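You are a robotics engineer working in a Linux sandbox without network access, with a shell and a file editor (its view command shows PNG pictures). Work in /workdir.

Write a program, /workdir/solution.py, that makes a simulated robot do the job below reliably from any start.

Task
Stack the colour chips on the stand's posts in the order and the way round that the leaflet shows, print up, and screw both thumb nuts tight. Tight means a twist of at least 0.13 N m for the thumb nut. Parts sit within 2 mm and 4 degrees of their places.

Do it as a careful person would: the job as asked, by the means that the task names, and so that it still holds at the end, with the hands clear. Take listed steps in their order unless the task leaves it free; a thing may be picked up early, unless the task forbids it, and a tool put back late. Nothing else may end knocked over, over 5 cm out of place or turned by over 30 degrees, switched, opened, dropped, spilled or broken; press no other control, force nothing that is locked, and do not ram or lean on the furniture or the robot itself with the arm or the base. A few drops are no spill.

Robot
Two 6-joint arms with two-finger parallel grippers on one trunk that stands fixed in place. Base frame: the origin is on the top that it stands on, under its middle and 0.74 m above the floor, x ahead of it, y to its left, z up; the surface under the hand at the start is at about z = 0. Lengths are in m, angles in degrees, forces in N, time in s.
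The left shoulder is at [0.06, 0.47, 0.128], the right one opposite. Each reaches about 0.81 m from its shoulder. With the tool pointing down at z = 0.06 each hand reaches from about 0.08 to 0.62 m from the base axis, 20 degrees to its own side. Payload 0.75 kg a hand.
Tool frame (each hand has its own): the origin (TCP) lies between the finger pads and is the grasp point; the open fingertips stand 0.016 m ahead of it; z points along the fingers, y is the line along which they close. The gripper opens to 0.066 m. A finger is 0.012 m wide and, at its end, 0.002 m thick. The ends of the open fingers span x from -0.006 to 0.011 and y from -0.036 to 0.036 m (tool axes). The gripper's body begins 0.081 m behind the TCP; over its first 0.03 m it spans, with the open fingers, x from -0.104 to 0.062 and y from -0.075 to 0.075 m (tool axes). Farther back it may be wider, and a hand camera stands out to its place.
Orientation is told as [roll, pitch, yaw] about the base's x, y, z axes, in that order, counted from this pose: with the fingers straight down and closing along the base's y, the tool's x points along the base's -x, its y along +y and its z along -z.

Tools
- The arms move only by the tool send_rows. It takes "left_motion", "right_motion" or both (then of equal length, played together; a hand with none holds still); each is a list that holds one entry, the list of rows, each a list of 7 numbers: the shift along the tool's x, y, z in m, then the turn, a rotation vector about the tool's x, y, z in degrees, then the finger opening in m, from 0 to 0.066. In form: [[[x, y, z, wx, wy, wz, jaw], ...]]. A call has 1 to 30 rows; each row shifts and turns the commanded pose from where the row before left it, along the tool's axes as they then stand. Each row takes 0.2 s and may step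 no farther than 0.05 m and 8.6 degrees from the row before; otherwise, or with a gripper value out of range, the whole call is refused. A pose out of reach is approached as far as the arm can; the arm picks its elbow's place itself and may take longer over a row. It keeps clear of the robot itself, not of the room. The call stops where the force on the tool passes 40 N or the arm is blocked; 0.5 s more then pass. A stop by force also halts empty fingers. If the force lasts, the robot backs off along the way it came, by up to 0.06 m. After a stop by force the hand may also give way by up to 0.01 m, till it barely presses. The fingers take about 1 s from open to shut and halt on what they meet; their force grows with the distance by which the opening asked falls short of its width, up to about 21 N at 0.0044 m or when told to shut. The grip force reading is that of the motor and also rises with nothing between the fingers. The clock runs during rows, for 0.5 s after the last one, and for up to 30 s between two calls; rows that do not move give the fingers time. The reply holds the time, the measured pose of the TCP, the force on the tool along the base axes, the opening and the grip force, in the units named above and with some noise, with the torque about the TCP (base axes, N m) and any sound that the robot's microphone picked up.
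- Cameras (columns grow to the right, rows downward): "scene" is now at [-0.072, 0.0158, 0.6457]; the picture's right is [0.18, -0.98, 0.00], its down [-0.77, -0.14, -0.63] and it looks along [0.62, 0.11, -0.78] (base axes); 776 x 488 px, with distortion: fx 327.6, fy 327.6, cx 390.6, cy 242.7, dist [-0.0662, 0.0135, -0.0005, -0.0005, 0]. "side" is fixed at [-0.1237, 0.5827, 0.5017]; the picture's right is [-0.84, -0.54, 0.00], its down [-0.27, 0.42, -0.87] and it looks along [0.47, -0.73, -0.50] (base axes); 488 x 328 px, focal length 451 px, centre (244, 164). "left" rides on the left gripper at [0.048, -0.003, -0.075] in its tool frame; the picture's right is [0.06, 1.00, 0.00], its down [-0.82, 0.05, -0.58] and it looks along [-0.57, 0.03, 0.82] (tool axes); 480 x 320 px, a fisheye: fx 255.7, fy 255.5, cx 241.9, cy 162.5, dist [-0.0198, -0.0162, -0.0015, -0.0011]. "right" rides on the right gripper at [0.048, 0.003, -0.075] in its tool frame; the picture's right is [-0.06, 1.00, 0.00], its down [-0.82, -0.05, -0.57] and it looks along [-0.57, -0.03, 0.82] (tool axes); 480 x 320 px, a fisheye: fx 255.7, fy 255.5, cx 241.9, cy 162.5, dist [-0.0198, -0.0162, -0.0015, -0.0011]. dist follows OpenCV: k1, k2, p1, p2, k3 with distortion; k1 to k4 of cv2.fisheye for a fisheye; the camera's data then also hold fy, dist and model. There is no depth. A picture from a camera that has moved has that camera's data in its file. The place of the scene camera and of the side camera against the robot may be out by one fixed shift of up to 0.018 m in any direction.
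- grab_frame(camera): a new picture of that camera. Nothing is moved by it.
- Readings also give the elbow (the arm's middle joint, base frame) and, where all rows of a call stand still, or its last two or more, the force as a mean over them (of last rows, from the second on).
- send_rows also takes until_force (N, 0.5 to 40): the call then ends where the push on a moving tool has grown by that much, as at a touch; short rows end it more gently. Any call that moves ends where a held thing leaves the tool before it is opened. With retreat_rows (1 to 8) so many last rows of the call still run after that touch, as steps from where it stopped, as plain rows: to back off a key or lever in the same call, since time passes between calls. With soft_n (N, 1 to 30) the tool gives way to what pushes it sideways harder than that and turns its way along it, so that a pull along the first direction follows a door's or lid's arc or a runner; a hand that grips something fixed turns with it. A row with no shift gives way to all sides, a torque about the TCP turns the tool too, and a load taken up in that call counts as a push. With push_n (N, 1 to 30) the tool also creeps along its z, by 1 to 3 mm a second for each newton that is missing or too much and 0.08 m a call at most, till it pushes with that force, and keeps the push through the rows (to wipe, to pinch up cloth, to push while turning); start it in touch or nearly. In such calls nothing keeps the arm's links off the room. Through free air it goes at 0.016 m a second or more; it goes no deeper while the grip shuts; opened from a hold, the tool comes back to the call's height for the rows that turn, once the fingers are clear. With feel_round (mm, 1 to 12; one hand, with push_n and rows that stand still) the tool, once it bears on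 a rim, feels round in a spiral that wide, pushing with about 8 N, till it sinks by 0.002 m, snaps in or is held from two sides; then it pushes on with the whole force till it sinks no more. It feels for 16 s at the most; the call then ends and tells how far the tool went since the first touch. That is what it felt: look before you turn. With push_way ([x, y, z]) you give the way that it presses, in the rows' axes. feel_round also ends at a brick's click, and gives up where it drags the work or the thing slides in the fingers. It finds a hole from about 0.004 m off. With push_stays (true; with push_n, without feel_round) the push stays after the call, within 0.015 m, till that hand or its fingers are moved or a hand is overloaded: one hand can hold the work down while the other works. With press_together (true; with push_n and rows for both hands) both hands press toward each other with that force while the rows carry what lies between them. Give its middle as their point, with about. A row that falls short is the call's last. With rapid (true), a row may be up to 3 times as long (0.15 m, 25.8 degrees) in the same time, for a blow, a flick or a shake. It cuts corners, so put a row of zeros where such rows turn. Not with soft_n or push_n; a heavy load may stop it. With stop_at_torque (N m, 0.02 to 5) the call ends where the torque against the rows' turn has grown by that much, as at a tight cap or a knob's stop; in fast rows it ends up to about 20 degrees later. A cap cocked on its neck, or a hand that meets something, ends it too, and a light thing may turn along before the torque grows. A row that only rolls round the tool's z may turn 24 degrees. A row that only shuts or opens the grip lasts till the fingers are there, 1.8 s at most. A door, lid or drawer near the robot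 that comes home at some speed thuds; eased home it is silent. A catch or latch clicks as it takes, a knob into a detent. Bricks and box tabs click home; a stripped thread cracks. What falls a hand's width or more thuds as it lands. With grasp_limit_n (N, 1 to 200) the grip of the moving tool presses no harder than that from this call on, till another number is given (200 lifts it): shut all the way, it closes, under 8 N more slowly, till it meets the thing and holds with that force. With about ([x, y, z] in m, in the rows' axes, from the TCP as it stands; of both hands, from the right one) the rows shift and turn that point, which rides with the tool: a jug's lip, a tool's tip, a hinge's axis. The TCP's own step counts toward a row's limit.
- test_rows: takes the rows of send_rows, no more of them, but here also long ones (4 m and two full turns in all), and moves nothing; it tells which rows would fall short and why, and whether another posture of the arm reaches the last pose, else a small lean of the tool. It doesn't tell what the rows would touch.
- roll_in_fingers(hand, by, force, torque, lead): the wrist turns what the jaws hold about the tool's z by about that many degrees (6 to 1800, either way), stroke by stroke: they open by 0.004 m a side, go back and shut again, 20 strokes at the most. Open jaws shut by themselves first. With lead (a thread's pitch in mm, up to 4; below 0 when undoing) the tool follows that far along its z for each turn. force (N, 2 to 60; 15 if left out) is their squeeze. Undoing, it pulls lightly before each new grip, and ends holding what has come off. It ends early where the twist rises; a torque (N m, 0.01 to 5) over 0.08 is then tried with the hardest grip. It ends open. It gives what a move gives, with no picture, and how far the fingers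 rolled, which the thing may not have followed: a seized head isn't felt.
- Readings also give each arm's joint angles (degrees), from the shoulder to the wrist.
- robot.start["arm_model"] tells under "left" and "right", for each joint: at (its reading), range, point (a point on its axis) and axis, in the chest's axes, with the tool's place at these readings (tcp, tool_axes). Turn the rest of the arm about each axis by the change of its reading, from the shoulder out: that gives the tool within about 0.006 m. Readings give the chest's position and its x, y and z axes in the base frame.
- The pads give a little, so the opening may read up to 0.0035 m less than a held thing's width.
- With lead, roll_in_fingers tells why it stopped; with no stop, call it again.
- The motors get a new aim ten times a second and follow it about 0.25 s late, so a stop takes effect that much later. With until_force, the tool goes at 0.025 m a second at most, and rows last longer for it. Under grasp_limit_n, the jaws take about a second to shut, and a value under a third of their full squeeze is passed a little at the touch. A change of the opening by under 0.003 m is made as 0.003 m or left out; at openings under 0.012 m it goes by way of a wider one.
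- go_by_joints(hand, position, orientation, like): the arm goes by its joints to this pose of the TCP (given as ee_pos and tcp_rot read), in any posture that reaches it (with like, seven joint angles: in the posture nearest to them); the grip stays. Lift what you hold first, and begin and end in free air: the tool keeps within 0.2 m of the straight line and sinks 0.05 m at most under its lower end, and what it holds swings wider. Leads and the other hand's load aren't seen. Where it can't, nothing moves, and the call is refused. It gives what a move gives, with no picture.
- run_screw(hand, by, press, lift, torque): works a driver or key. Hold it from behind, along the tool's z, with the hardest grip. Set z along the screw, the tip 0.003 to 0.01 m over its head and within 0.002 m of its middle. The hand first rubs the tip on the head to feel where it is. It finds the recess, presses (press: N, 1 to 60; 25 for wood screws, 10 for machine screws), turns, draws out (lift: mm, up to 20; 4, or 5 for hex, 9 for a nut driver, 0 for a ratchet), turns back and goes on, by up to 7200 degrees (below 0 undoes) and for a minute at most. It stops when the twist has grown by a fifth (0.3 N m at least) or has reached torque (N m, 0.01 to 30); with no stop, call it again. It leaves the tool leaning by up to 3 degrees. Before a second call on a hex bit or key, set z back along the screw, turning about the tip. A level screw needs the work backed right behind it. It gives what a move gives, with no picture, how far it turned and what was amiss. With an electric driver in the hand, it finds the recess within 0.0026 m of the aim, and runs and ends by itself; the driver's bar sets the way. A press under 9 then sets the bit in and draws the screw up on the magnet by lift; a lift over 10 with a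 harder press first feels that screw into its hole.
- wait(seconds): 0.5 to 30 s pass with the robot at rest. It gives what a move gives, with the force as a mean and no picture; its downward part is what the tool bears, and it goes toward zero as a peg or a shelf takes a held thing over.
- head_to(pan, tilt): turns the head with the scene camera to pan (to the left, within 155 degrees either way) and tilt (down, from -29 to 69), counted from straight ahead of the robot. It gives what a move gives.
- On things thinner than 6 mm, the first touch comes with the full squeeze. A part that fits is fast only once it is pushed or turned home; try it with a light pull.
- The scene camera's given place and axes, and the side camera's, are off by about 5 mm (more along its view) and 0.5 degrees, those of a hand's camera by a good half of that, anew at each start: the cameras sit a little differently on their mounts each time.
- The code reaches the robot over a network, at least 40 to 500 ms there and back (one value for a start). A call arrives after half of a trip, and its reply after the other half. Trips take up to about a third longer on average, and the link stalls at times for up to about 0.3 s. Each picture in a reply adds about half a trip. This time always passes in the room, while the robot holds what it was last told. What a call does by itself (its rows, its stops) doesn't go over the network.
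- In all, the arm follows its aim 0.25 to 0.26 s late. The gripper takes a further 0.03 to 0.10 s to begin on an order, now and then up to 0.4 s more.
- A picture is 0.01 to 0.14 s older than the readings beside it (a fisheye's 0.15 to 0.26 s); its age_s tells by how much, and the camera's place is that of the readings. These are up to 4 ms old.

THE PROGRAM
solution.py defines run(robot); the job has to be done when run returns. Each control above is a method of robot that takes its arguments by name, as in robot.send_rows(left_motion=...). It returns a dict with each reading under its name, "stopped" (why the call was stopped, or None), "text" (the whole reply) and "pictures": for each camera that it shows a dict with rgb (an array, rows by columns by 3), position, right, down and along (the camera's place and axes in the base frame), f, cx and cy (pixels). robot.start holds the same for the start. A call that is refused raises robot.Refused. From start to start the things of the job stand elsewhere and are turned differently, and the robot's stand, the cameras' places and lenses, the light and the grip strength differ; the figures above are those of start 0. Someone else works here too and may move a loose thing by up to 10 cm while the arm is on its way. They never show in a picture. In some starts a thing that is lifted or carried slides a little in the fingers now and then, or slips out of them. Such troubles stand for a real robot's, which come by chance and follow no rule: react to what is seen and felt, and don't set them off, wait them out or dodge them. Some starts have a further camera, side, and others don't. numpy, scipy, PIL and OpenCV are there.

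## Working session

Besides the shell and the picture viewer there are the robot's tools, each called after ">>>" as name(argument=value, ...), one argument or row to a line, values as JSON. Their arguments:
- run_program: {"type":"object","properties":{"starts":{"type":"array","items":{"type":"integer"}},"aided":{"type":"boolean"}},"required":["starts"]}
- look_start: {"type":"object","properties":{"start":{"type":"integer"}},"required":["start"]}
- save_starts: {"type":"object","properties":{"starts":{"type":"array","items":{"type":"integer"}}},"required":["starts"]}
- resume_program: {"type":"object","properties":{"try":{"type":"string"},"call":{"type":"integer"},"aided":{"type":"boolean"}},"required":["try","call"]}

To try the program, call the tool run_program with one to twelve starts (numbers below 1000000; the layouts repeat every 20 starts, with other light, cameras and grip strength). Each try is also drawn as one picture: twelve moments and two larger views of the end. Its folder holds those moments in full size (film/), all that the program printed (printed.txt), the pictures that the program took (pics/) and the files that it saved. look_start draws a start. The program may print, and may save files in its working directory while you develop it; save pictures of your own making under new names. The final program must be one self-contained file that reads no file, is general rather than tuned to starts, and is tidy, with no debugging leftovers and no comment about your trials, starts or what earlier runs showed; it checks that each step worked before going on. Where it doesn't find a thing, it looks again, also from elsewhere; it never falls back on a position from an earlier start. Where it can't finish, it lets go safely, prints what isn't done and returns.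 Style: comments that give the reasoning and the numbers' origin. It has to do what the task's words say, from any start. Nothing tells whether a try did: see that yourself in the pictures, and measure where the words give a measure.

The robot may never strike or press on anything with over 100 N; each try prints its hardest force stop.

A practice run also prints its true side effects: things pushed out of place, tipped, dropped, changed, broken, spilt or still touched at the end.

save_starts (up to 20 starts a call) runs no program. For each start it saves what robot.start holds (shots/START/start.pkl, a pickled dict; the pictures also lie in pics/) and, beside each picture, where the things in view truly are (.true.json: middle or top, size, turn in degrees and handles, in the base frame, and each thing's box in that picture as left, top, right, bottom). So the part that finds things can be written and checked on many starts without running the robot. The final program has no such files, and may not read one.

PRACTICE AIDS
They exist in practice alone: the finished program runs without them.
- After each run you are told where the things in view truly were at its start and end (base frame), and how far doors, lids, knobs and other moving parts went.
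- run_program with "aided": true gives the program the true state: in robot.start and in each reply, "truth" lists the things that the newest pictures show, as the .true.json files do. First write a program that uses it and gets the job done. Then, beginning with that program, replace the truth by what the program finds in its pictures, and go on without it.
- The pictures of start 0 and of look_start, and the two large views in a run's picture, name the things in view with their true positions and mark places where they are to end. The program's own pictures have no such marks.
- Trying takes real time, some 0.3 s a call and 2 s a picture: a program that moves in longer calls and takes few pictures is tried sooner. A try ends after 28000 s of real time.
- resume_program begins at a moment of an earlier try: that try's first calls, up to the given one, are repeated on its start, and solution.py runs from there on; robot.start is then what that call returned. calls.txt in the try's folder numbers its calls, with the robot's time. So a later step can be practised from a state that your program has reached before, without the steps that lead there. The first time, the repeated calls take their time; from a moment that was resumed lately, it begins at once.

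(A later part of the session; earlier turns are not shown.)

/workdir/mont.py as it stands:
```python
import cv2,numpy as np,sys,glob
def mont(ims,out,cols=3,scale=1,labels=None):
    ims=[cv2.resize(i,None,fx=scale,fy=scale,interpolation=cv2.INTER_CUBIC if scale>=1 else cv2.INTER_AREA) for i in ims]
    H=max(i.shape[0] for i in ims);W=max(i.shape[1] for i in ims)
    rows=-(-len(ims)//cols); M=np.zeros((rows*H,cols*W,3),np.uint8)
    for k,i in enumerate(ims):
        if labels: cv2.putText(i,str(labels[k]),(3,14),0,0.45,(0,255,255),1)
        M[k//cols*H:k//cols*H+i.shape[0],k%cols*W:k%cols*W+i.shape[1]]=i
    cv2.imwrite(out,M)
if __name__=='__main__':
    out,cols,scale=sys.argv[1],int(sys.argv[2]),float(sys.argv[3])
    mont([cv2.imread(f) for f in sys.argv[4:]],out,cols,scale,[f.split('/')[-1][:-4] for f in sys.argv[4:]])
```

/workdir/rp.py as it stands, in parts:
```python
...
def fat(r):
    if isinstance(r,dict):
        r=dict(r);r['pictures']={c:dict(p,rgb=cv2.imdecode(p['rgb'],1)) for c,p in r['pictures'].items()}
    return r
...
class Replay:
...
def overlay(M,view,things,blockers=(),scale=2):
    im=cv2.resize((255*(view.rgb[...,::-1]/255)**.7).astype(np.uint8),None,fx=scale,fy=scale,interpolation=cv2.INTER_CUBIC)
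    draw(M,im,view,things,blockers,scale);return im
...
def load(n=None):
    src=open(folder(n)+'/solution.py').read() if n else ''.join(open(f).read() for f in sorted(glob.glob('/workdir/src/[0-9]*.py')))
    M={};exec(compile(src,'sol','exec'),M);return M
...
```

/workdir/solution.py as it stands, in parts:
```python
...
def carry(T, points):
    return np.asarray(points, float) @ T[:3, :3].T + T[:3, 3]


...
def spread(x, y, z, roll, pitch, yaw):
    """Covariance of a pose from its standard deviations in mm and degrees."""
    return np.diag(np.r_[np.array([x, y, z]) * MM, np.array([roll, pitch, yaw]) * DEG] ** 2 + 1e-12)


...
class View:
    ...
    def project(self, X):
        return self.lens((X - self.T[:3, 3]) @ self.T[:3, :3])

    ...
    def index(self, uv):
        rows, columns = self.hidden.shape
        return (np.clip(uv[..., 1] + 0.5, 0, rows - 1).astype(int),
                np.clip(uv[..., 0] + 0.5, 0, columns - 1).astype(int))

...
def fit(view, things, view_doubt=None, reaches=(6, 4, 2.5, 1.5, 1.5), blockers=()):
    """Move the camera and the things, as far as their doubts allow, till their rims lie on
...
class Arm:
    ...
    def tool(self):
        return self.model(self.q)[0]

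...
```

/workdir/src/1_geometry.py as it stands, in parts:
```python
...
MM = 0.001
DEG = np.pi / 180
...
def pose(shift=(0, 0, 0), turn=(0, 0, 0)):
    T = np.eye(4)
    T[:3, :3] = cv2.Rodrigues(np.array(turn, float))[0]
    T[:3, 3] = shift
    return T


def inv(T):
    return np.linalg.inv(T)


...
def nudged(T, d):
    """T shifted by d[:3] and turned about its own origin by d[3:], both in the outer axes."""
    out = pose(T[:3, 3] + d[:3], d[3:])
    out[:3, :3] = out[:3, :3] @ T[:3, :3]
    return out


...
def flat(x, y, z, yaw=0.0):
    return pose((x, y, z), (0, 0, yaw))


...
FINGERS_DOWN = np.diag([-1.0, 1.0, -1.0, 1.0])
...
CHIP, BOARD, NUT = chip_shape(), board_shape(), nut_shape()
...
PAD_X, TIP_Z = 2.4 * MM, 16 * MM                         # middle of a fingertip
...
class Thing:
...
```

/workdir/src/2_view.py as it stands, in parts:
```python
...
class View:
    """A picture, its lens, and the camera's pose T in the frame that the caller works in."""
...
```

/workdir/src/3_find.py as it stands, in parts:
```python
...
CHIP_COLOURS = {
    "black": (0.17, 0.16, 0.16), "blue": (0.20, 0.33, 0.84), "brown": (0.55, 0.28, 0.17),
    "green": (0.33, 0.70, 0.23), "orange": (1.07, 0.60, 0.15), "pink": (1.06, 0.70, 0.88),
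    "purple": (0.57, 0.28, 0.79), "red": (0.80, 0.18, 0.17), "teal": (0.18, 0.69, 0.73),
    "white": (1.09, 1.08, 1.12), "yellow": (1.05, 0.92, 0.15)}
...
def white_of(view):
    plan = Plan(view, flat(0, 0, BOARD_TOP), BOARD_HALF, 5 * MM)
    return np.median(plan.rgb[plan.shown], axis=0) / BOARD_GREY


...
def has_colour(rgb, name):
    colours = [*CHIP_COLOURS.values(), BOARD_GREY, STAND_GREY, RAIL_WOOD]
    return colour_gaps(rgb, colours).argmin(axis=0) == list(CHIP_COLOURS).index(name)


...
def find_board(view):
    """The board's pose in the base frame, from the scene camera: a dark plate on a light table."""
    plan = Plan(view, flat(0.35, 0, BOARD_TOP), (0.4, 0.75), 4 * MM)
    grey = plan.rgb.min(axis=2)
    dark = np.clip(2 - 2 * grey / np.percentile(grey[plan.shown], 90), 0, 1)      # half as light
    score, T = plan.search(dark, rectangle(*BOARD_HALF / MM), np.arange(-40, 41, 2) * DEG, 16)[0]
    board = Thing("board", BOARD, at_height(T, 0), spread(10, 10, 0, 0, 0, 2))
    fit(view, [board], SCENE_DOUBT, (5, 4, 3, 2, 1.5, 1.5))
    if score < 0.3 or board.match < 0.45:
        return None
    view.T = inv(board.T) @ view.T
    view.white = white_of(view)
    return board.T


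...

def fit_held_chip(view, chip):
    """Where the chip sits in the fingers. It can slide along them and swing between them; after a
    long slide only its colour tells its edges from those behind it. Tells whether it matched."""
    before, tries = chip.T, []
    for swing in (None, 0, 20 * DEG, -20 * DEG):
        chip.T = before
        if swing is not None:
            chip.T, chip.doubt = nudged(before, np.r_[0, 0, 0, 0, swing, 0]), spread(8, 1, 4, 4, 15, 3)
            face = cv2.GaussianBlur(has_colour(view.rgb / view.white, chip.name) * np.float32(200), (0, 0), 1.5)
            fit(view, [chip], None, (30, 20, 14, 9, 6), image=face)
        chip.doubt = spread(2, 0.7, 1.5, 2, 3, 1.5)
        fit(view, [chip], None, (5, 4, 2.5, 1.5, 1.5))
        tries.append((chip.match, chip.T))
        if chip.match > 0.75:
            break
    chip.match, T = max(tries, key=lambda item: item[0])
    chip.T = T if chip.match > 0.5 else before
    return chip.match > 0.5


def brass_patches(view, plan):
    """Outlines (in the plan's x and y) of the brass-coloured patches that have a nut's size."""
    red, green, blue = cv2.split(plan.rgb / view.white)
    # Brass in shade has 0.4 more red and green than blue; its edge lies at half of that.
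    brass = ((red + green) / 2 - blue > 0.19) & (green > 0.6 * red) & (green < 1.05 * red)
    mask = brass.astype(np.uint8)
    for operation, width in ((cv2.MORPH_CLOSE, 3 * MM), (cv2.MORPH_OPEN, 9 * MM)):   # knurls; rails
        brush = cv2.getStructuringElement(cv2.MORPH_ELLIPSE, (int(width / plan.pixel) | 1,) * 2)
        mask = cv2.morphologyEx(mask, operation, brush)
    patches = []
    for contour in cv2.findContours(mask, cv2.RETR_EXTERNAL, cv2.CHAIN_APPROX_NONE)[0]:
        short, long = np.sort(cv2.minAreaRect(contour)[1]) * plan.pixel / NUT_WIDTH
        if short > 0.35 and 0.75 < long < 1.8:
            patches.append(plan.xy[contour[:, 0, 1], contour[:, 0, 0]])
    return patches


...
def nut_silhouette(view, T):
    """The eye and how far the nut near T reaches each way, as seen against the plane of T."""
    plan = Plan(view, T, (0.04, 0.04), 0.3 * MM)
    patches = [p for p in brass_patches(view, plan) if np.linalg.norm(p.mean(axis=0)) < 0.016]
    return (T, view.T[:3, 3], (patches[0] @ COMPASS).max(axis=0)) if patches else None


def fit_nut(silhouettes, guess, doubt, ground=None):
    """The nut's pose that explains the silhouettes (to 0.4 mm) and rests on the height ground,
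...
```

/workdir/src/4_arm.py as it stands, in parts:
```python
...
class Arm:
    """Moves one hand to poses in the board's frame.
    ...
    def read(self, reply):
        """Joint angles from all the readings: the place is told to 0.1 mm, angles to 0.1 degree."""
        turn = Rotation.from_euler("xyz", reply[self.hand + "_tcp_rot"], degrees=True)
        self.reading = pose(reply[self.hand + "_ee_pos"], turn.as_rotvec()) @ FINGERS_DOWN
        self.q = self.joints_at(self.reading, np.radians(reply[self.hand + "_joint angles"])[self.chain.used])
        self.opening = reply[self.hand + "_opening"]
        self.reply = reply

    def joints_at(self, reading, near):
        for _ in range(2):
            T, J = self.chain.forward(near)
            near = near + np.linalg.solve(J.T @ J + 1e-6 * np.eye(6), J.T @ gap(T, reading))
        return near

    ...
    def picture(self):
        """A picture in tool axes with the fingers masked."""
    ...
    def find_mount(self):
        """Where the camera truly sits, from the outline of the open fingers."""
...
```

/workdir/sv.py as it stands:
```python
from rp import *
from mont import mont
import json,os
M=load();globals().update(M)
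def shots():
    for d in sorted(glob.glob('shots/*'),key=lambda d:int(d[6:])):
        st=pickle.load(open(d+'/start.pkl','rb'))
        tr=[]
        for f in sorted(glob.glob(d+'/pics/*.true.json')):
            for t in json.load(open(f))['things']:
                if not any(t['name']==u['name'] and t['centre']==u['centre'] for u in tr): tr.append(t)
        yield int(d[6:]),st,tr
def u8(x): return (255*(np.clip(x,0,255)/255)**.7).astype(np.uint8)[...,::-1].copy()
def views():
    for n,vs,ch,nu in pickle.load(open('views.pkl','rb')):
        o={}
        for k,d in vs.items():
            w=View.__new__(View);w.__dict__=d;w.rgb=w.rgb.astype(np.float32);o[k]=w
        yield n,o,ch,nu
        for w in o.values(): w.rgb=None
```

```bash
cd /workdir; sed -i 's/    if score < 0.3 or board.match < 0.45:/    if score < 0.2 or board.match < 0.45:/' src/3_find.py
python3 - <<'E'
from sv import *
D=pickle.load(open('runs/006_start0/log.pkl','rb'))
class Fake:
    def __init__(s,st): s.start=st
    def grab_frame(s,camera): return s.r
F=Fake(fat(D['start']));a=Arm(F,'right');k=0
chip=Thing('brown',CHIP,inv(FINGERS_DOWN@pose((-PAD_X,0,-7.5*MM))))
def fmt(T): return np.r_[T[:3,3]/MM, Rotation.from_matrix(T[:3,:3]).as_rotvec(degrees=True)]
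R=[]
for i,(n,kw,r) in enumerate(D['calls']):
    if n=='send_rows': a.read(r)
    elif kw.get('camera')=='right':
        F.r=fat(r);k+=1
        if k==1:
            a.find_mount();v=View(F.r['pictures']['right']);v.T=inv(flat(.345,-.055,0))@v.T;W=white_of(v)
        if a.opening<.045:
            v=a.picture();v.white=W
            if k%2: chip.T=nudged(chip.T,np.r_[np.random.uniform(-.01,.01),0,np.random.uniform(-.003,.003),0,np.random.uniform(-.3,.3),0])
            ok=fit_held_chip(v,chip);R.append(np.r_[fmt(FINGERS_DOWN@chip.T),chip.match,chip.seen])
R=np.array(R);print(R[:5]);print(R.mean(0),R.std(0),R.min(0),R.max(0),sep='\n')
# poise residuals
for f in sorted(glob.glob('runs/00[78]*/log.pkl')):
    D=pickle.load(open(f,'rb'));a=Arm(Fake(fat(D['start'])),'right');T=a.chain.tool;o=[]
    for n,kw,r in D['calls']:
        if n=='send_rows' and 'right_motion' in kw:
            rows=np.array(kw['right_motion'][0])
            for w in rows: T=T@pose(w[:3],w[3:6]*DEG)
            a.read(r)
            if len(rows)>19 and rows[-3,4]*rows[-4,4]<0: o.append((a.joints_at(T,a.q)-a.q)/DEG)
        if n=='roll_in_fingers':break
    print(f[5:16],*o)
E
```

```text
[[ -2.3   -0.15  -8.87  -0.48  -0.21   0.25   0.92 113.  ]
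 [ -1.65  -0.13  -9.26  -0.43   0.27   0.15   0.83 113.  ]
 [ -2.3   -0.17  -8.86  -0.15  -0.54   0.31   0.93 113.  ]
 [ -1.64  -0.06  -9.07  -1.06   0.04   0.09   0.76 113.  ]
 [ -1.7    0.15  -7.39   0.88   2.2   -0.34   0.78 113.  ]]
[ -1.91  -0.04  -7.39  -1.48   2.2    0.39   0.78 111.58]
[2.17 0.2  1.3  2.46 3.21 0.28 0.11 3.26]
[ -9.98  -0.31  -9.26 -19.35  -8.91  -0.37   0.3   98.  ]
[  8.13   1.24  -2.22   0.88   8.22   0.93   0.96 114.  ]
007_start0/ [ 0.01 -0.27 -0.25  0.35  0.14 -0.1 ] [ 0.2  -0.4   0.15 -0.12 -0.25  0.24]
007_start4/ [-0.04 -0.13 -0.34  0.64  0.01 -0.3 ] [ 0.08 -0.48 -0.16 -0.1   0.3   0.16]
007_start6/ [ 0.07 -0.04  0.    0.34  0.02 -0.28] [-0.19 -0.11 -0.23  0.29 -0.11 -0.08]
007_start9/ [-0.06 -0.04 -0.16  0.83  0.34 -0.6 ] [ 0.08 -0.39 -0.13  0.31  0.13 -0.09]
008_start0/ [-0.08 -0.26 -0.35  0.46  0.09 -0.3 ] [ 0.14 -0.15 -0.62  0.05  0.5   0.04]
008_start12 [-0.11  0.11  0.06  0.34 -0.18 -0.22] [ 0.07  0.13 -0.39 -0.2  -0.07  0.06]
008_start17 [ 0.03 -0.27  0.18  0.23 -0.16 -0.06] [ 0.27 -0.41 -0.01 -0.05 -0.03  0.28]
008_start4/ [ 0.08 -0.2  -0.25  0.7   0.06 -0.15] [-0.02 -0.76  0.25  0.08  0.05  0.27]
008_start6/ [ 0.05 -0.16  0.14  0.4  -0.18  0.03] [-0.14 -0.28 -0.04  0.33 -0.05 -0.33]
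008_start9/ [ 0.    0.01 -0.23  0.6   0.39 -0.23] [-0.04 -0.57  0.03  0.09 -0.1  -0.  ]
```

```bash
cd /workdir; cat > t10.py <<'E'
from sv import *
D=pickle.load(open('runs/006_start0/log.pkl','rb'))
class Fake:
    def __init__(s,st): s.start=st
    def grab_frame(s,camera): return s.r
F=Fake(fat(D['start']));a=Arm(F,'right');k=0
T0=inv(FINGERS_DOWN@pose((-PAD_X,0,-8.5*MM)));chip=Thing('brown',CHIP,T0)
def fmt(T): return np.r_[T[:3,3]/MM, Rotation.from_matrix(T[:3,:3]).as_rotvec(degrees=True)]
R=[];ims=[];np.random.seed(0)
for i,(n,kw,r) in enumerate(D['calls']):
    if n=='send_rows': a.read(r)
    elif kw.get('camera')=='right':
        F.r=fat(r);k+=1
        if k==1:
            a.find_mount();v=View(F.r['pictures']['right']);v.T=inv(flat(.345,-.055,0))@v.T;W=white_of(v)
        if a.opening<.045:
            v=a.picture();v.white=W;o=[]
            for j in (0,1):
                chip.T=nudged(T0,j*np.r_[np.random.uniform(-.01,.01),0,np.random.uniform(-.003,.003),0,np.random.uniform(-.3,.3),0])
                ok=fit_held_chip(v,chip);o.append(np.r_[fmt(FINGERS_DOWN@chip.T),chip.match])
                if j==0 and len(R) in(1,5,8,13): ims.append(overlay(M,v,[chip],scale=2.5)[:620,400:800].copy())
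            R.append(np.concatenate(o))
R=np.array(R);print(R[:14]);print(R.mean(0),R.std(0),R.min(0),R.max(0),sep='\n');mont(ims,'v/a.png',4,1)
E
python3 t10.py
```

```text
[[ -2.3   -0.15  -8.89  -0.47  -0.24   0.25   0.93  -2.3   -0.15  -8.88  -0.47  -0.19   0.25   0.92]
 [ -2.18  -0.17  -9.04  -0.32  -0.09   0.14   0.8   -1.64  -0.16  -9.28   0.02   0.23   0.16   0.83]
 [ -2.3   -0.18  -8.85  -0.11  -0.55   0.3    0.94  -2.3   -0.18  -8.86  -0.15  -0.54   0.31   0.93]
 [ -1.65  -0.07  -9.07  -1.09   0.01   0.09   0.75  -8.06  -1.11  -6.27  10.86  -3.52   0.97   0.55]
 [ -2.2    0.16  -7.29   0.62   1.78  -0.34   0.77 -11.29   0.    -8.63   0.    -2.93   0.     0.48]
 [ -2.17  -0.09  -8.76  -1.28   0.11   0.07   0.77  -1.65  -0.09  -9.02  -1.11   0.53   0.12   0.79]
 [ -2.38  -0.08  -8.67  -0.64   1.28   0.11   0.89  -2.82  -0.11  -8.51  -0.46   0.71   0.13   0.79]
 [ -2.43  -0.1   -8.52  -0.18   1.71   0.26   0.81  -2.41  -0.08  -8.52  -0.47   1.77   0.27   0.82]
 [ -2.16  -0.17  -8.73  -0.26   1.29   0.3    0.79  -2.15  -0.17  -8.74  -0.33   1.28   0.3    0.8 ]
 [ -2.16  -0.01  -8.24  -0.81   2.13   0.15   0.84  -2.16  -0.    -8.24  -0.9    2.15   0.16   0.84]
 [ -1.61  -0.14  -8.84  -0.39   1.85   0.39   0.88  -1.61  -0.15  -8.83  -0.32   1.89   0.41   0.86]
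 [ -1.58  -0.08  -8.82  -0.76   2.03   0.34   0.8   -1.58  -0.08  -8.82  -0.74   2.04   0.34   0.77]
 [ -2.13  -0.13  -8.6   -0.44   1.19   0.42   0.82  -1.53  -0.12  -8.8   -0.79   1.79   0.41   0.9 ]
 [ -1.57  -0.11  -8.84  -0.43   2.14   0.37   0.78  -1.56  -0.11  -8.82  -0.45   2.21   0.37   0.81]]
[-1.76 -0.08 -7.4  -1.2   2.06  0.43  0.8  -2.8  -0.1  -7.5  -0.75  2.47  0.41  0.76]
[0.45 0.12 1.11 0.81 3.02 0.25 0.06 2.82 0.24 1.34 2.31 5.14 0.28 0.13]
[ -2.69  -0.48  -9.07  -3.29  -8.61  -0.34   0.67 -11.63  -1.28 -11.34  -3.44 -16.09  -0.     0.4 ]
[-0.83  0.32 -5.22  0.62  7.76  1.    0.96 -0.82  0.32 -4.5  11.2  17.15  1.23  0.96]
```

View /workdir/v/a.png

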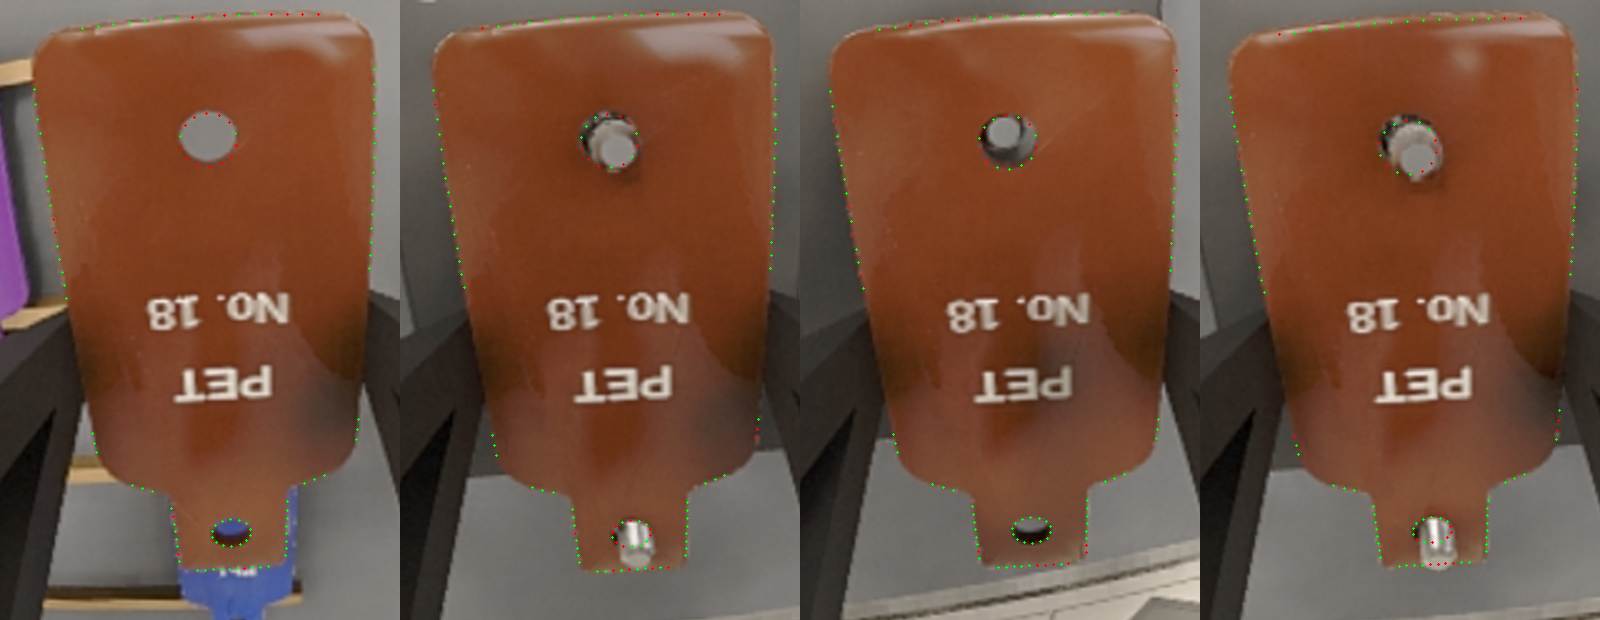

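```bash
cd /workdir; python3 - <<'E'
s=open('src/3_find.py').read()
a=s.index("def fit_held_chip"); b=s.index("def brass_patches")
s=s[:a]+'''def fit_held_chip(view, chip):
    """Where the chip sits in the fingers (all in tool axes). Tells whether it matched."""
    image = view.rgb
    if np.ptp(CHIP_COLOURS[chip.name]) > 0.2:        # gloss on the bevel is white, so mute white
        image = 2 * view.rgb - 1.6 * view.rgb.mean(axis=2, keepdims=True)
    before, tries = chip.T, []
    chip.doubt = spread(2, 0.7, 1.5, 2, 3, 1.5)
    for slid in (False, True):
        chip.T = slid_chip(view, chip.name, before) if slid else before
        fit(view, [chip], None, (5, 4, 2.5, 1.5, 1.5), image=image)
        tries.append((chip.match, chip.T))
    chip.match, T = max(tries, key=lambda item: item[0])
    chip.T = T if chip.match > 0.5 else before
    return chip.match > 0.5


def slid_chip(view, name, T):
    """A chip can slide along the pads and swing between them. Of such poses near T, this is the
    one with most of the chip's colour 1.5 mm inside its rim and least of it 1.5 mm outside."""
    face = cv2.GaussianBlur(has_colour(view.rgb / view.white, name) - 0.5, (0, 0), 2) * (view.hidden == 0)
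    rim = np.c_[CHIP.rim[:, :2], CHIP.rim[:, 4]]
    out = np.c_[CHIP.rim[:, 2:4], np.zeros(len(rim))] * 1.5 * MM
    slides = np.array([(x, 0, z) for x in range(-20, 21) for z in range(-8, 9)]) * MM
    found = []
    for swing in np.arange(-40, 41, 2) * DEG:
        swung = nudged(T, np.r_[0, 0, 0, 0, swing, 0])
        inside, outside = (face[view.index(view.project(carry(swung, X) + slides[:, None]))].sum(axis=1)
                           for X in (rim - out, rim + out))
        best = np.argmax(inside - outside)
        found.append((inside[best] - outside[best], pose(slides[best]) @ swung))
    return max(found, key=lambda item: item[0])[1]


'''+s[b:]
open('src/3_find.py','w').write(s)
E
python3 t10.py | tail -n 18; cat > t11.py <<'E'
from sv import *
# replay 008 with the old program, catching located views, and fit the nut silhouettes
for s in (0,4,6,9,12,17):
    f=f'runs/008_start{s}';O={};exec(open(f+'/solution.py').read(),O);O['print']=lambda *a,**k:0
    R=Replay.__new__(Replay);R.D=pickle.load(open(f+'/log.pkl','rb'));R.start=fat(R.D['start']);R.calls=[];R.until=46
    L=O['Logged'](R);old=O['Arm'].locate;W=[];out=[]
    def loc(a,v,th):
        ok=old(a,v,th)
        if not W: W.append(white_of(v))
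        v.white=W[0]
        ts=[t for t in L.calls[-1][2]['truth'] if 'nut' in t['name']]
        if not ts or len(R.calls)<17: return ok
        t=min(ts,key=lambda t:np.linalg.norm(carry(a.base,t['centre'])-a.tool[:3,3]))
        N=a.base@flat(*t['centre']);sil=nut_silhouette(v,N)
        if sil is None: out.append('none');return ok
        c,T=fit_nut([sil],N,spread(3,3,3,.01,.01,0));c2,T2=fit_nut([sil],N,spread(3,3,.01,.01,.01,0))
        out.append('%.1f%s%s'%(c,((T-N)[:3,3]/MM).round(1),((T2-N)[:1,3]/MM).round(1)));return ok
    O['Arm'].locate=loc
    try: O['_run'](L)
    except End: pass
    print(s,*out)
E
python3 t11.py
```

```text
[[-2.46 -0.16 -8.79 -0.28 -0.17  0.2   0.99 -2.46 -0.16 -8.79 -0.25 -0.17  0.2   0.98]
 [-2.56 -0.15 -8.85 -0.33 -0.31  0.2   0.94 -2.55 -0.16 -8.85 -0.26 -0.3   0.21  0.94]
 [-2.43 -0.18 -8.76  0.12 -0.67  0.22  0.95 -2.43 -0.17 -8.77 -0.01 -0.66  0.22  0.95]
 [-2.43 -0.18 -8.73  0.01 -0.7   0.2   0.93 -1.64 -0.1  -9.05 -1.04 -0.11  0.1   0.83]
 [-2.48 -0.14 -8.61 -0.75 -0.66  0.15  0.94 -2.48 -0.14 -8.62 -0.68 -0.67  0.15  0.94]
 [-2.46 -0.17 -8.65 -0.53 -0.63  0.12  0.85 -2.47 -0.18 -8.63 -0.48 -0.63  0.12  0.85]
 [-2.41 -0.13 -8.6  -0.32  1.16  0.17  0.91 -2.4  -0.13 -8.62 -0.3   1.19  0.17  0.91]
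 [-2.48 -0.12 -8.55 -0.22  1.55  0.18  0.95 -2.48 -0.12 -8.55 -0.18  1.56  0.18  0.95]
 [-2.27 -0.16 -8.67 -0.57  1.25  0.23  0.96 -2.27 -0.16 -8.67 -0.51  1.27  0.23  0.96]
 [-2.27 -0.13 -8.49 -0.41  1.46  0.26  0.92 -2.25 -0.1  -8.49 -0.76  1.52  0.23  0.92]
 [-2.4  -0.15 -8.52 -0.11  1.26  0.34  0.96 -2.4  -0.15 -8.52 -0.16  1.27  0.33  0.96]
 [-2.41 -0.13 -8.53 -0.3   1.26  0.33  0.89 -2.42 -0.13 -8.52 -0.31  1.27  0.32  0.89]
 [-2.36 -0.16 -8.47 -0.3   1.11  0.37  0.97 -2.35 -0.15 -8.49 -0.34  1.11  0.36  0.97]
 [-2.37 -0.11 -8.47 -0.35  1.05  0.39  0.82 -1.55 -0.12 -8.83 -0.5   1.83  0.35  0.78]]
[-2.04 -0.13 -7.48 -0.74  1.53  0.44  0.92 -2.   -0.12 -7.49 -0.78  1.56  0.44  0.92]
[0.31 0.03 1.03 0.47 3.01 0.15 0.06 0.33 0.03 1.04 0.45 3.   0.16 0.06]
[-2.56 -0.18 -8.85 -1.84 -7.89  0.12  0.82 -2.55 -0.18 -9.05 -1.78 -7.92  0.1   0.78]
[-1.56 -0.07 -5.8   0.12  6.87  0.74  1.   -1.09 -0.07 -5.81 -0.01  6.87  0.74  1.  ]
0 0.2[ 0.   0.2 -1. ][-0.3] 0.3[ 0.6  0.3 -1.4][-0.1] 0.2[ 0.7  0.1 -1.2][-0.1] 0.5[ 1.1 -0.  -2.1][-0.2] 0.4[ 2.5  0.7 -3.2][0.4] 0.8[ 3.  -0.2 -4.7][-0.] 3.8[-6.6 -5.8 -9.6][-0.3] 3.8[-6.7 -5.9 -9.2][-0.4] 4.1[-6.2 -6.4 -9.4][0.3] 4.0[-4.6 -5.4 -7.5][0.3]
4 0.2[ 2.  -1.5 -6.9][0.1] 2.5[ 4.6 -1.5 -8.7][0.1] 0.2[ 2.6 -1.4 -4. ][0.1] 2.4[ 4.2 -1.6 -6.5][0.1] 0.8[ 3.4 -0.2 -5. ][0.3] 1.5[ 3.6 -0.  -6.6][-0.1] 2.6[-6.3 -4.8 -8.8][-0.3] 3.7[ -8.   -6.8 -10.9][-0.3] 3.8[-6.6 -5.8 -8.6][-0.4] 3.6[-6.1 -4.5 -7.6][-0.6]
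6 0.3[ 0.9 -0.5 -3.3][0.] 0.3[ 1.4 -0.8 -3.4][-0.2] 0.1[ 1.1 -0.9 -1.9][-0.1] 1.3[ 1.8 -0.4 -3.1][0.] 1.7[ 4.7 -0.4 -7.2][-0.1] 1.2[ 4.4 -1.  -6.9][-0.] 3.0[ -9.9  -4.4 -12.2][0.4] 1.5[-6.6 -2.2 -7.7][-0.2] 2.4[-8.7 -3.3 -9.7][-0.4] 1.3[-4.2 -1.9 -5.3][0.2]
9 0.1[ 0.2 -0.5 -1.3][-0.1] 0.4[ 1.6 -1.1 -3.8][-0.2] 0.1[ 1.1 -1.1 -2. ][-0.1] 5.6[ 11.4  -3.9 -16.3][0.1] 1.5[ 2.9 -0.2 -5. ][-0.1] 1.6[ 3.2 -0.5 -5.6][-0.] 7.0[-16.4  17.  -38.3][2.8] 10.4[-0.3  6.   1. ][-0.7] 9.1[-0.4  6.4  1.9][-1.1] 10.2[1.1 4.1 4.7][-0.6] 10.1[0.3 5.2 3.1][-0.8]
12 0.2[-0.4 -0.4 -0.3][-0.5] 0.9[ 0.5 -0.4 -2.7][-0.6] 0.1[-0.4 -0.3 -0.1][-0.5] 1.0[ 1.4 -0.2 -1.5][0.5] 0.4[ 3.1 -1.2 -4. ][0.4] 1.1[ 3.9 -1.  -5.8][0.1] 0.6[-3.5 -1.7 -4.2][-0.1] 0.6[-3.5 -1.6 -4. ][-0.2] 0.7[-2.6 -1.  -3.3][0.2] 0.6[-3.4 -1.9 -3.3][-0.6]
17 0.3[ 0.7 -0.5 -2.9][-0.1] 0.2[ 1.  -0.6 -2.6][-0.2] 0.2[ 0.9 -0.7 -1.7][-0.2] 1.6[ 2.  -0.7 -3.8][-0.2] 1.2[ 4.9 -1.  -6.9][0.4] 1.6[ 4.6 -0.8 -7.5][-0.] 1.0[-3.9 -2.  -4.3][-0.7] 1.1[-4.2 -2.3 -4.5][-0.8] 1.0[-3.8 -1.8 -3.3][-1.3] 1.1[-4.2 -1.7 -3.8][-1.3]
```

```bash
cd /workdir && ls && cat build.sh && wc -l src/*.py && cat src/1_geometry.py
```

```text
__pycache__
ba.pkl
ba.py
base.py
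build.sh
dev
fing.py
geo.py
kin.py
kin2.py
mont.py
pics
rp.py
runs
shots
solution.py
src
start0
sv.py
t1.py
t10.py
t11.py
t2.py
t3.py
t4.py
t5.py
t6.py
t7.py
t8.py
t9.py
v
views.pkl
#!/bin/bash
# ./build.sh            final program;  ./build.sh log  final + logging;  ./build.sh exp1 log  experiment
cd /workdir; cat src/[0-9]*.py > solution.py
for d in "$@"; do cat dev/$d.py >> solution.py; done
python3 -m py_compile solution.py
  197 src/1_geometry.py
  197 src/2_view.py
  248 src/3_find.py
  271 src/4_arm.py
  913 total
import cv2
import numpy as np
from scipy.optimize import least_squares, linear_sum_assignment
from scipy.spatial.transform import Rotation

MM = 0.001
DEG = np.pi / 180


# ---------------------------------------------------------------- poses (4 x 4)

def pose(shift=(0, 0, 0), turn=(0, 0, 0)):
    T = np.eye(4)
    T[:3, :3] = cv2.Rodrigues(np.array(turn, float))[0]
    T[:3, 3] = shift
    return T


def inv(T):
    return np.linalg.inv(T)


def carry(T, points):
    return np.asarray(points, float) @ T[:3, :3].T + T[:3, 3]


def nudged(T, d):
    """T shifted by d[:3] and turned about its own origin by d[3:], both in the outer axes."""
    out = pose(T[:3, 3] + d[:3], d[3:])
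    out[:3, :3] = out[:3, :3] @ T[:3, :3]
    return out


def gap(T, goal):
    """The d for which nudged(T, d) is goal."""
    turn = Rotation.from_matrix(goal[:3, :3] @ T[:3, :3].T).as_rotvec()
    return np.r_[goal[:3, 3] - T[:3, 3], turn]


def raised(T, dz):
    return pose((0, 0, dz)) @ T


def at_height(T, z):
    return raised(T, z - T[2, 3])


def flat(x, y, z, yaw=0.0):
    return pose((x, y, z), (0, 0, yaw))


def yaw_of(T):
    return np.arctan2(T[1, 0], T[0, 0])


def tilt_of(T):
    return np.arccos(np.clip(T[2, 2], -1, 1))


def spread(x, y, z, roll, pitch, yaw):
    """Covariance of a pose from its standard deviations in mm and degrees."""
    return np.diag(np.r_[np.array([x, y, z]) * MM, np.array([roll, pitch, yaw]) * DEG] ** 2 + 1e-12)


FINGERS_DOWN = np.diag([-1.0, 1.0, -1.0, 1.0])


# ---------------------------------------------------------------- shapes of the kit
# Dimensions in mm, by photogrammetry of the parts. A chip's x points to its neck, the
# stand's x to the narrow end of its pedestal, and the board's x away from the robot.

class Shape:
    """Upright prisms: points on their rims to look for, and boxes that hide other things.

    A rim point holds x, y, its outward normal and two heights: that of the sharpest edge
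    when the side wall faces the camera, and when it faces away."""

    def __init__(self):
        self.rim = np.zeros((0, 6))
        self.boxes = []

    def points(self, xy, normal, z):
        z = np.broadcast_to(z, (len(xy), 2))
        self.rim = np.vstack([self.rim, np.c_[xy * MM, normal, z * MM]])

    def line(self, a, b, z, step=2.0):
        """An edge from a to b, with the material on its left, and its mirror image in y."""
        a, b = np.array(a, float), np.array(b, float)
        length = np.linalg.norm(b - a)
        n = max(2, round(length / step))
        xy = a + (np.arange(n)[:, None] + 0.5) / n * (b - a)
        normal = np.tile([b[1] - a[1], a[0] - b[0]], (n, 1)) / length
        for side in (1, -1):
            self.points(xy * (1, side), normal * (1, side), z)

    def circle(self, x, radius, z, n, hole=False):
        angle = np.arange(n) * 2 * np.pi / n
        out = np.c_[np.cos(angle), np.sin(angle)]
        self.points(out * radius + (x, 0), -out if hole else out, z)

    def box(self, x, y, z):
        self.boxes.append(np.sort([x, y, z]).T * MM)


CHIP_WIDTH, CHIP_THICK = 42 * MM, 3.2 * MM
HOLES = np.array([[-31, 0, 0], [37, 0, 0]]) * MM         # a chip's origin is on its top face
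POSTS = np.array([[-27, 0, 74], [41, 0, 74]]) * MM       # tips; heights count from the table
SEAT_X = POSTS[0, 0] - HOLES[0, 0]                       # a stacked chip's middle on the stand
POST_TOP, PEDESTAL_TOP, RAIL_TOP, BOARD_TOP = 74 * MM, 30 * MM, 16 * MM, 8 * MM
BOARD_HALF = np.array([140, 335]) * MM
NUT_WIDTH, NUT_HEIGHT = 26 * MM, 14 * MM                 # a nut's origin is its middle
RACK_ROWS = (-65, 63)
RACK_PLACES = [flat(x * MM, y * MM, RAIL_TOP + CHIP_THICK)
               for x in RACK_ROWS for y in (-260, -186, -112, 112, 186, 260)]
CHIP_OUTLINE = [(-47, 16), (-45.5, 19.5), (-42, 21), (19.5, 21), (22, 19.5), (24, 17), (27, 10), (47, 10)]
CHIP_OUTLINE += [(x, -y) for x, y in reversed(CHIP_OUTLINE)]
# Rings round a nut, as radius and height: its top face, its knurled head and its collar.
NUT_HULL = np.array([(r * np.cos(a), r * np.sin(a), z) for a in np.arange(0, 360, 10) * DEG
                     for r, z in ((12.4, 7), (12.7, 6), (12.7, -2), (7, -7))]) * MM


def chip_shape():
    s = Shape()
    s.line((-47, 15), (-47, 0), 0)
    s.line((18, 21), (-41, 21), 0)
    s.line((26.2, 12), (24, 17), 0)
    s.line((45, 10), (29, 10), 0)
    s.line((47, 0), (47, 7.5), 0, 1.5)
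    for hole in HOLES:
        s.circle(hole[0] / MM, 3.5, 0, 14, hole=True)
    s.box((-47, 27), (-21, 21), (-3.2, 0))
    s.box((27, 47), (-10, 10), (-3.2, 0))
    return s


def stand_shape(chips=0):
    # The edges are bevelled, so they show about a millimetre inside the faces' heights.
    s = Shape()
    for a, b in (((-65, 41), (-65, 0)), ((61, 44.93), (-61, 44.93)), ((65, 0), (65, 41))):
        s.line(a, b, (9.0, 18.64))
    s.box((-65, 65), (-45, 45), (8, 20))
    s.box((-39, 23), (-15, 15), (20, 30))
    s.box((23, 49), (-8, 8), (20, 30))
    for post in POSTS / MM:
        s.box((post[0] - 3, post[0] + 3), (-3, 3), (30, 74))
    if chips:
        z = (30, 30 + chips * CHIP_THICK / MM)
        s.box((-43, 31), (-21, 21), z)
        s.box((31, 51), (-10, 10), z)
    else:
        for a, b in (((-38.8, 13), (-38.8, 0)), ((21, 14.8), (-37, 14.8)), ((23, 10), (23, 14)),
                     ((47.5, 8), (25, 8)), ((49.1, 0), (49.1, 7))):
            s.line(a, b, 29.35)
    return s


def board_shape():
    s = Shape()
    x, y = 139.85, 334.8
    for a, b in (((-x, 330), (-x, 0)), ((136, y), (-136, y)), ((x, 0), (x, 330))):
        s.line(a, b, (0.7, 7.3), 7)
    for rail in (row + dx for row in RACK_ROWS for dx in (-41, 27.95)):
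        s.line((rail - 3, 283), (rail - 3, 89), 15.7, 4)
        s.line((rail + 3, 89), (rail + 3, 283), 15.7, 4)
        s.line((rail - 2, 87), (rail + 2, 87), 15.7, 1)
        s.line((rail + 2, 285), (rail - 2, 285), 15.7, 1)
        for side in (1, -1):
            s.box((rail - 3, rail + 3), (87 * side, 285 * side), (8, 16))
    s.box((-140, 140), (-335, 335), (0, 8))
    return s


def nut_shape():
    s = Shape()
    s.box((-13, 13), (-13, 13), (-7, 7))
    return s


CHIP, BOARD, NUT = chip_shape(), board_shape(), nut_shape()

# Edges of one finger in tool axes, y counted outward from its gripping face: the inner
# side, the tip and the outer side. They were triangulated from the hand cameras.
FINGER_EDGES = np.array([[[-20.5, 4.8, -44], [-1, 0, 15.9]], [[0.4, 0, 15.9], [4.5, 0, 16]],
                         [[8, 0.9, 16], [19.6, 9, -48.2]]]) * MM
FINGER_OUTLINE = np.array([[-30, 6, -70], [-20.5, 4.8, -44], [-1, 0, 16], [6, 0, 16], [8, 1, 16],
                           [16, 6.5, -28], [26, 8, -42], [26, 32, -42], [26, 90, -42],
                           [-30, 90, -70]]) * MM
PAD_X, TIP_Z = 2.4 * MM, 16 * MM                         # middle of a fingertip
WIDE_OPEN = 0.066


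class Thing:
    def __init__(self, name, shape, T, doubt=None):
        self.name, self.shape, self.T = name, shape, T
        self.doubt = doubt        # covariance of T; None holds the thing fixed in a fit
        self.seen = 0             # rim points that were in view in the last fit
        self.match = 0.0          # share of them that lay on an edge of the picture
```

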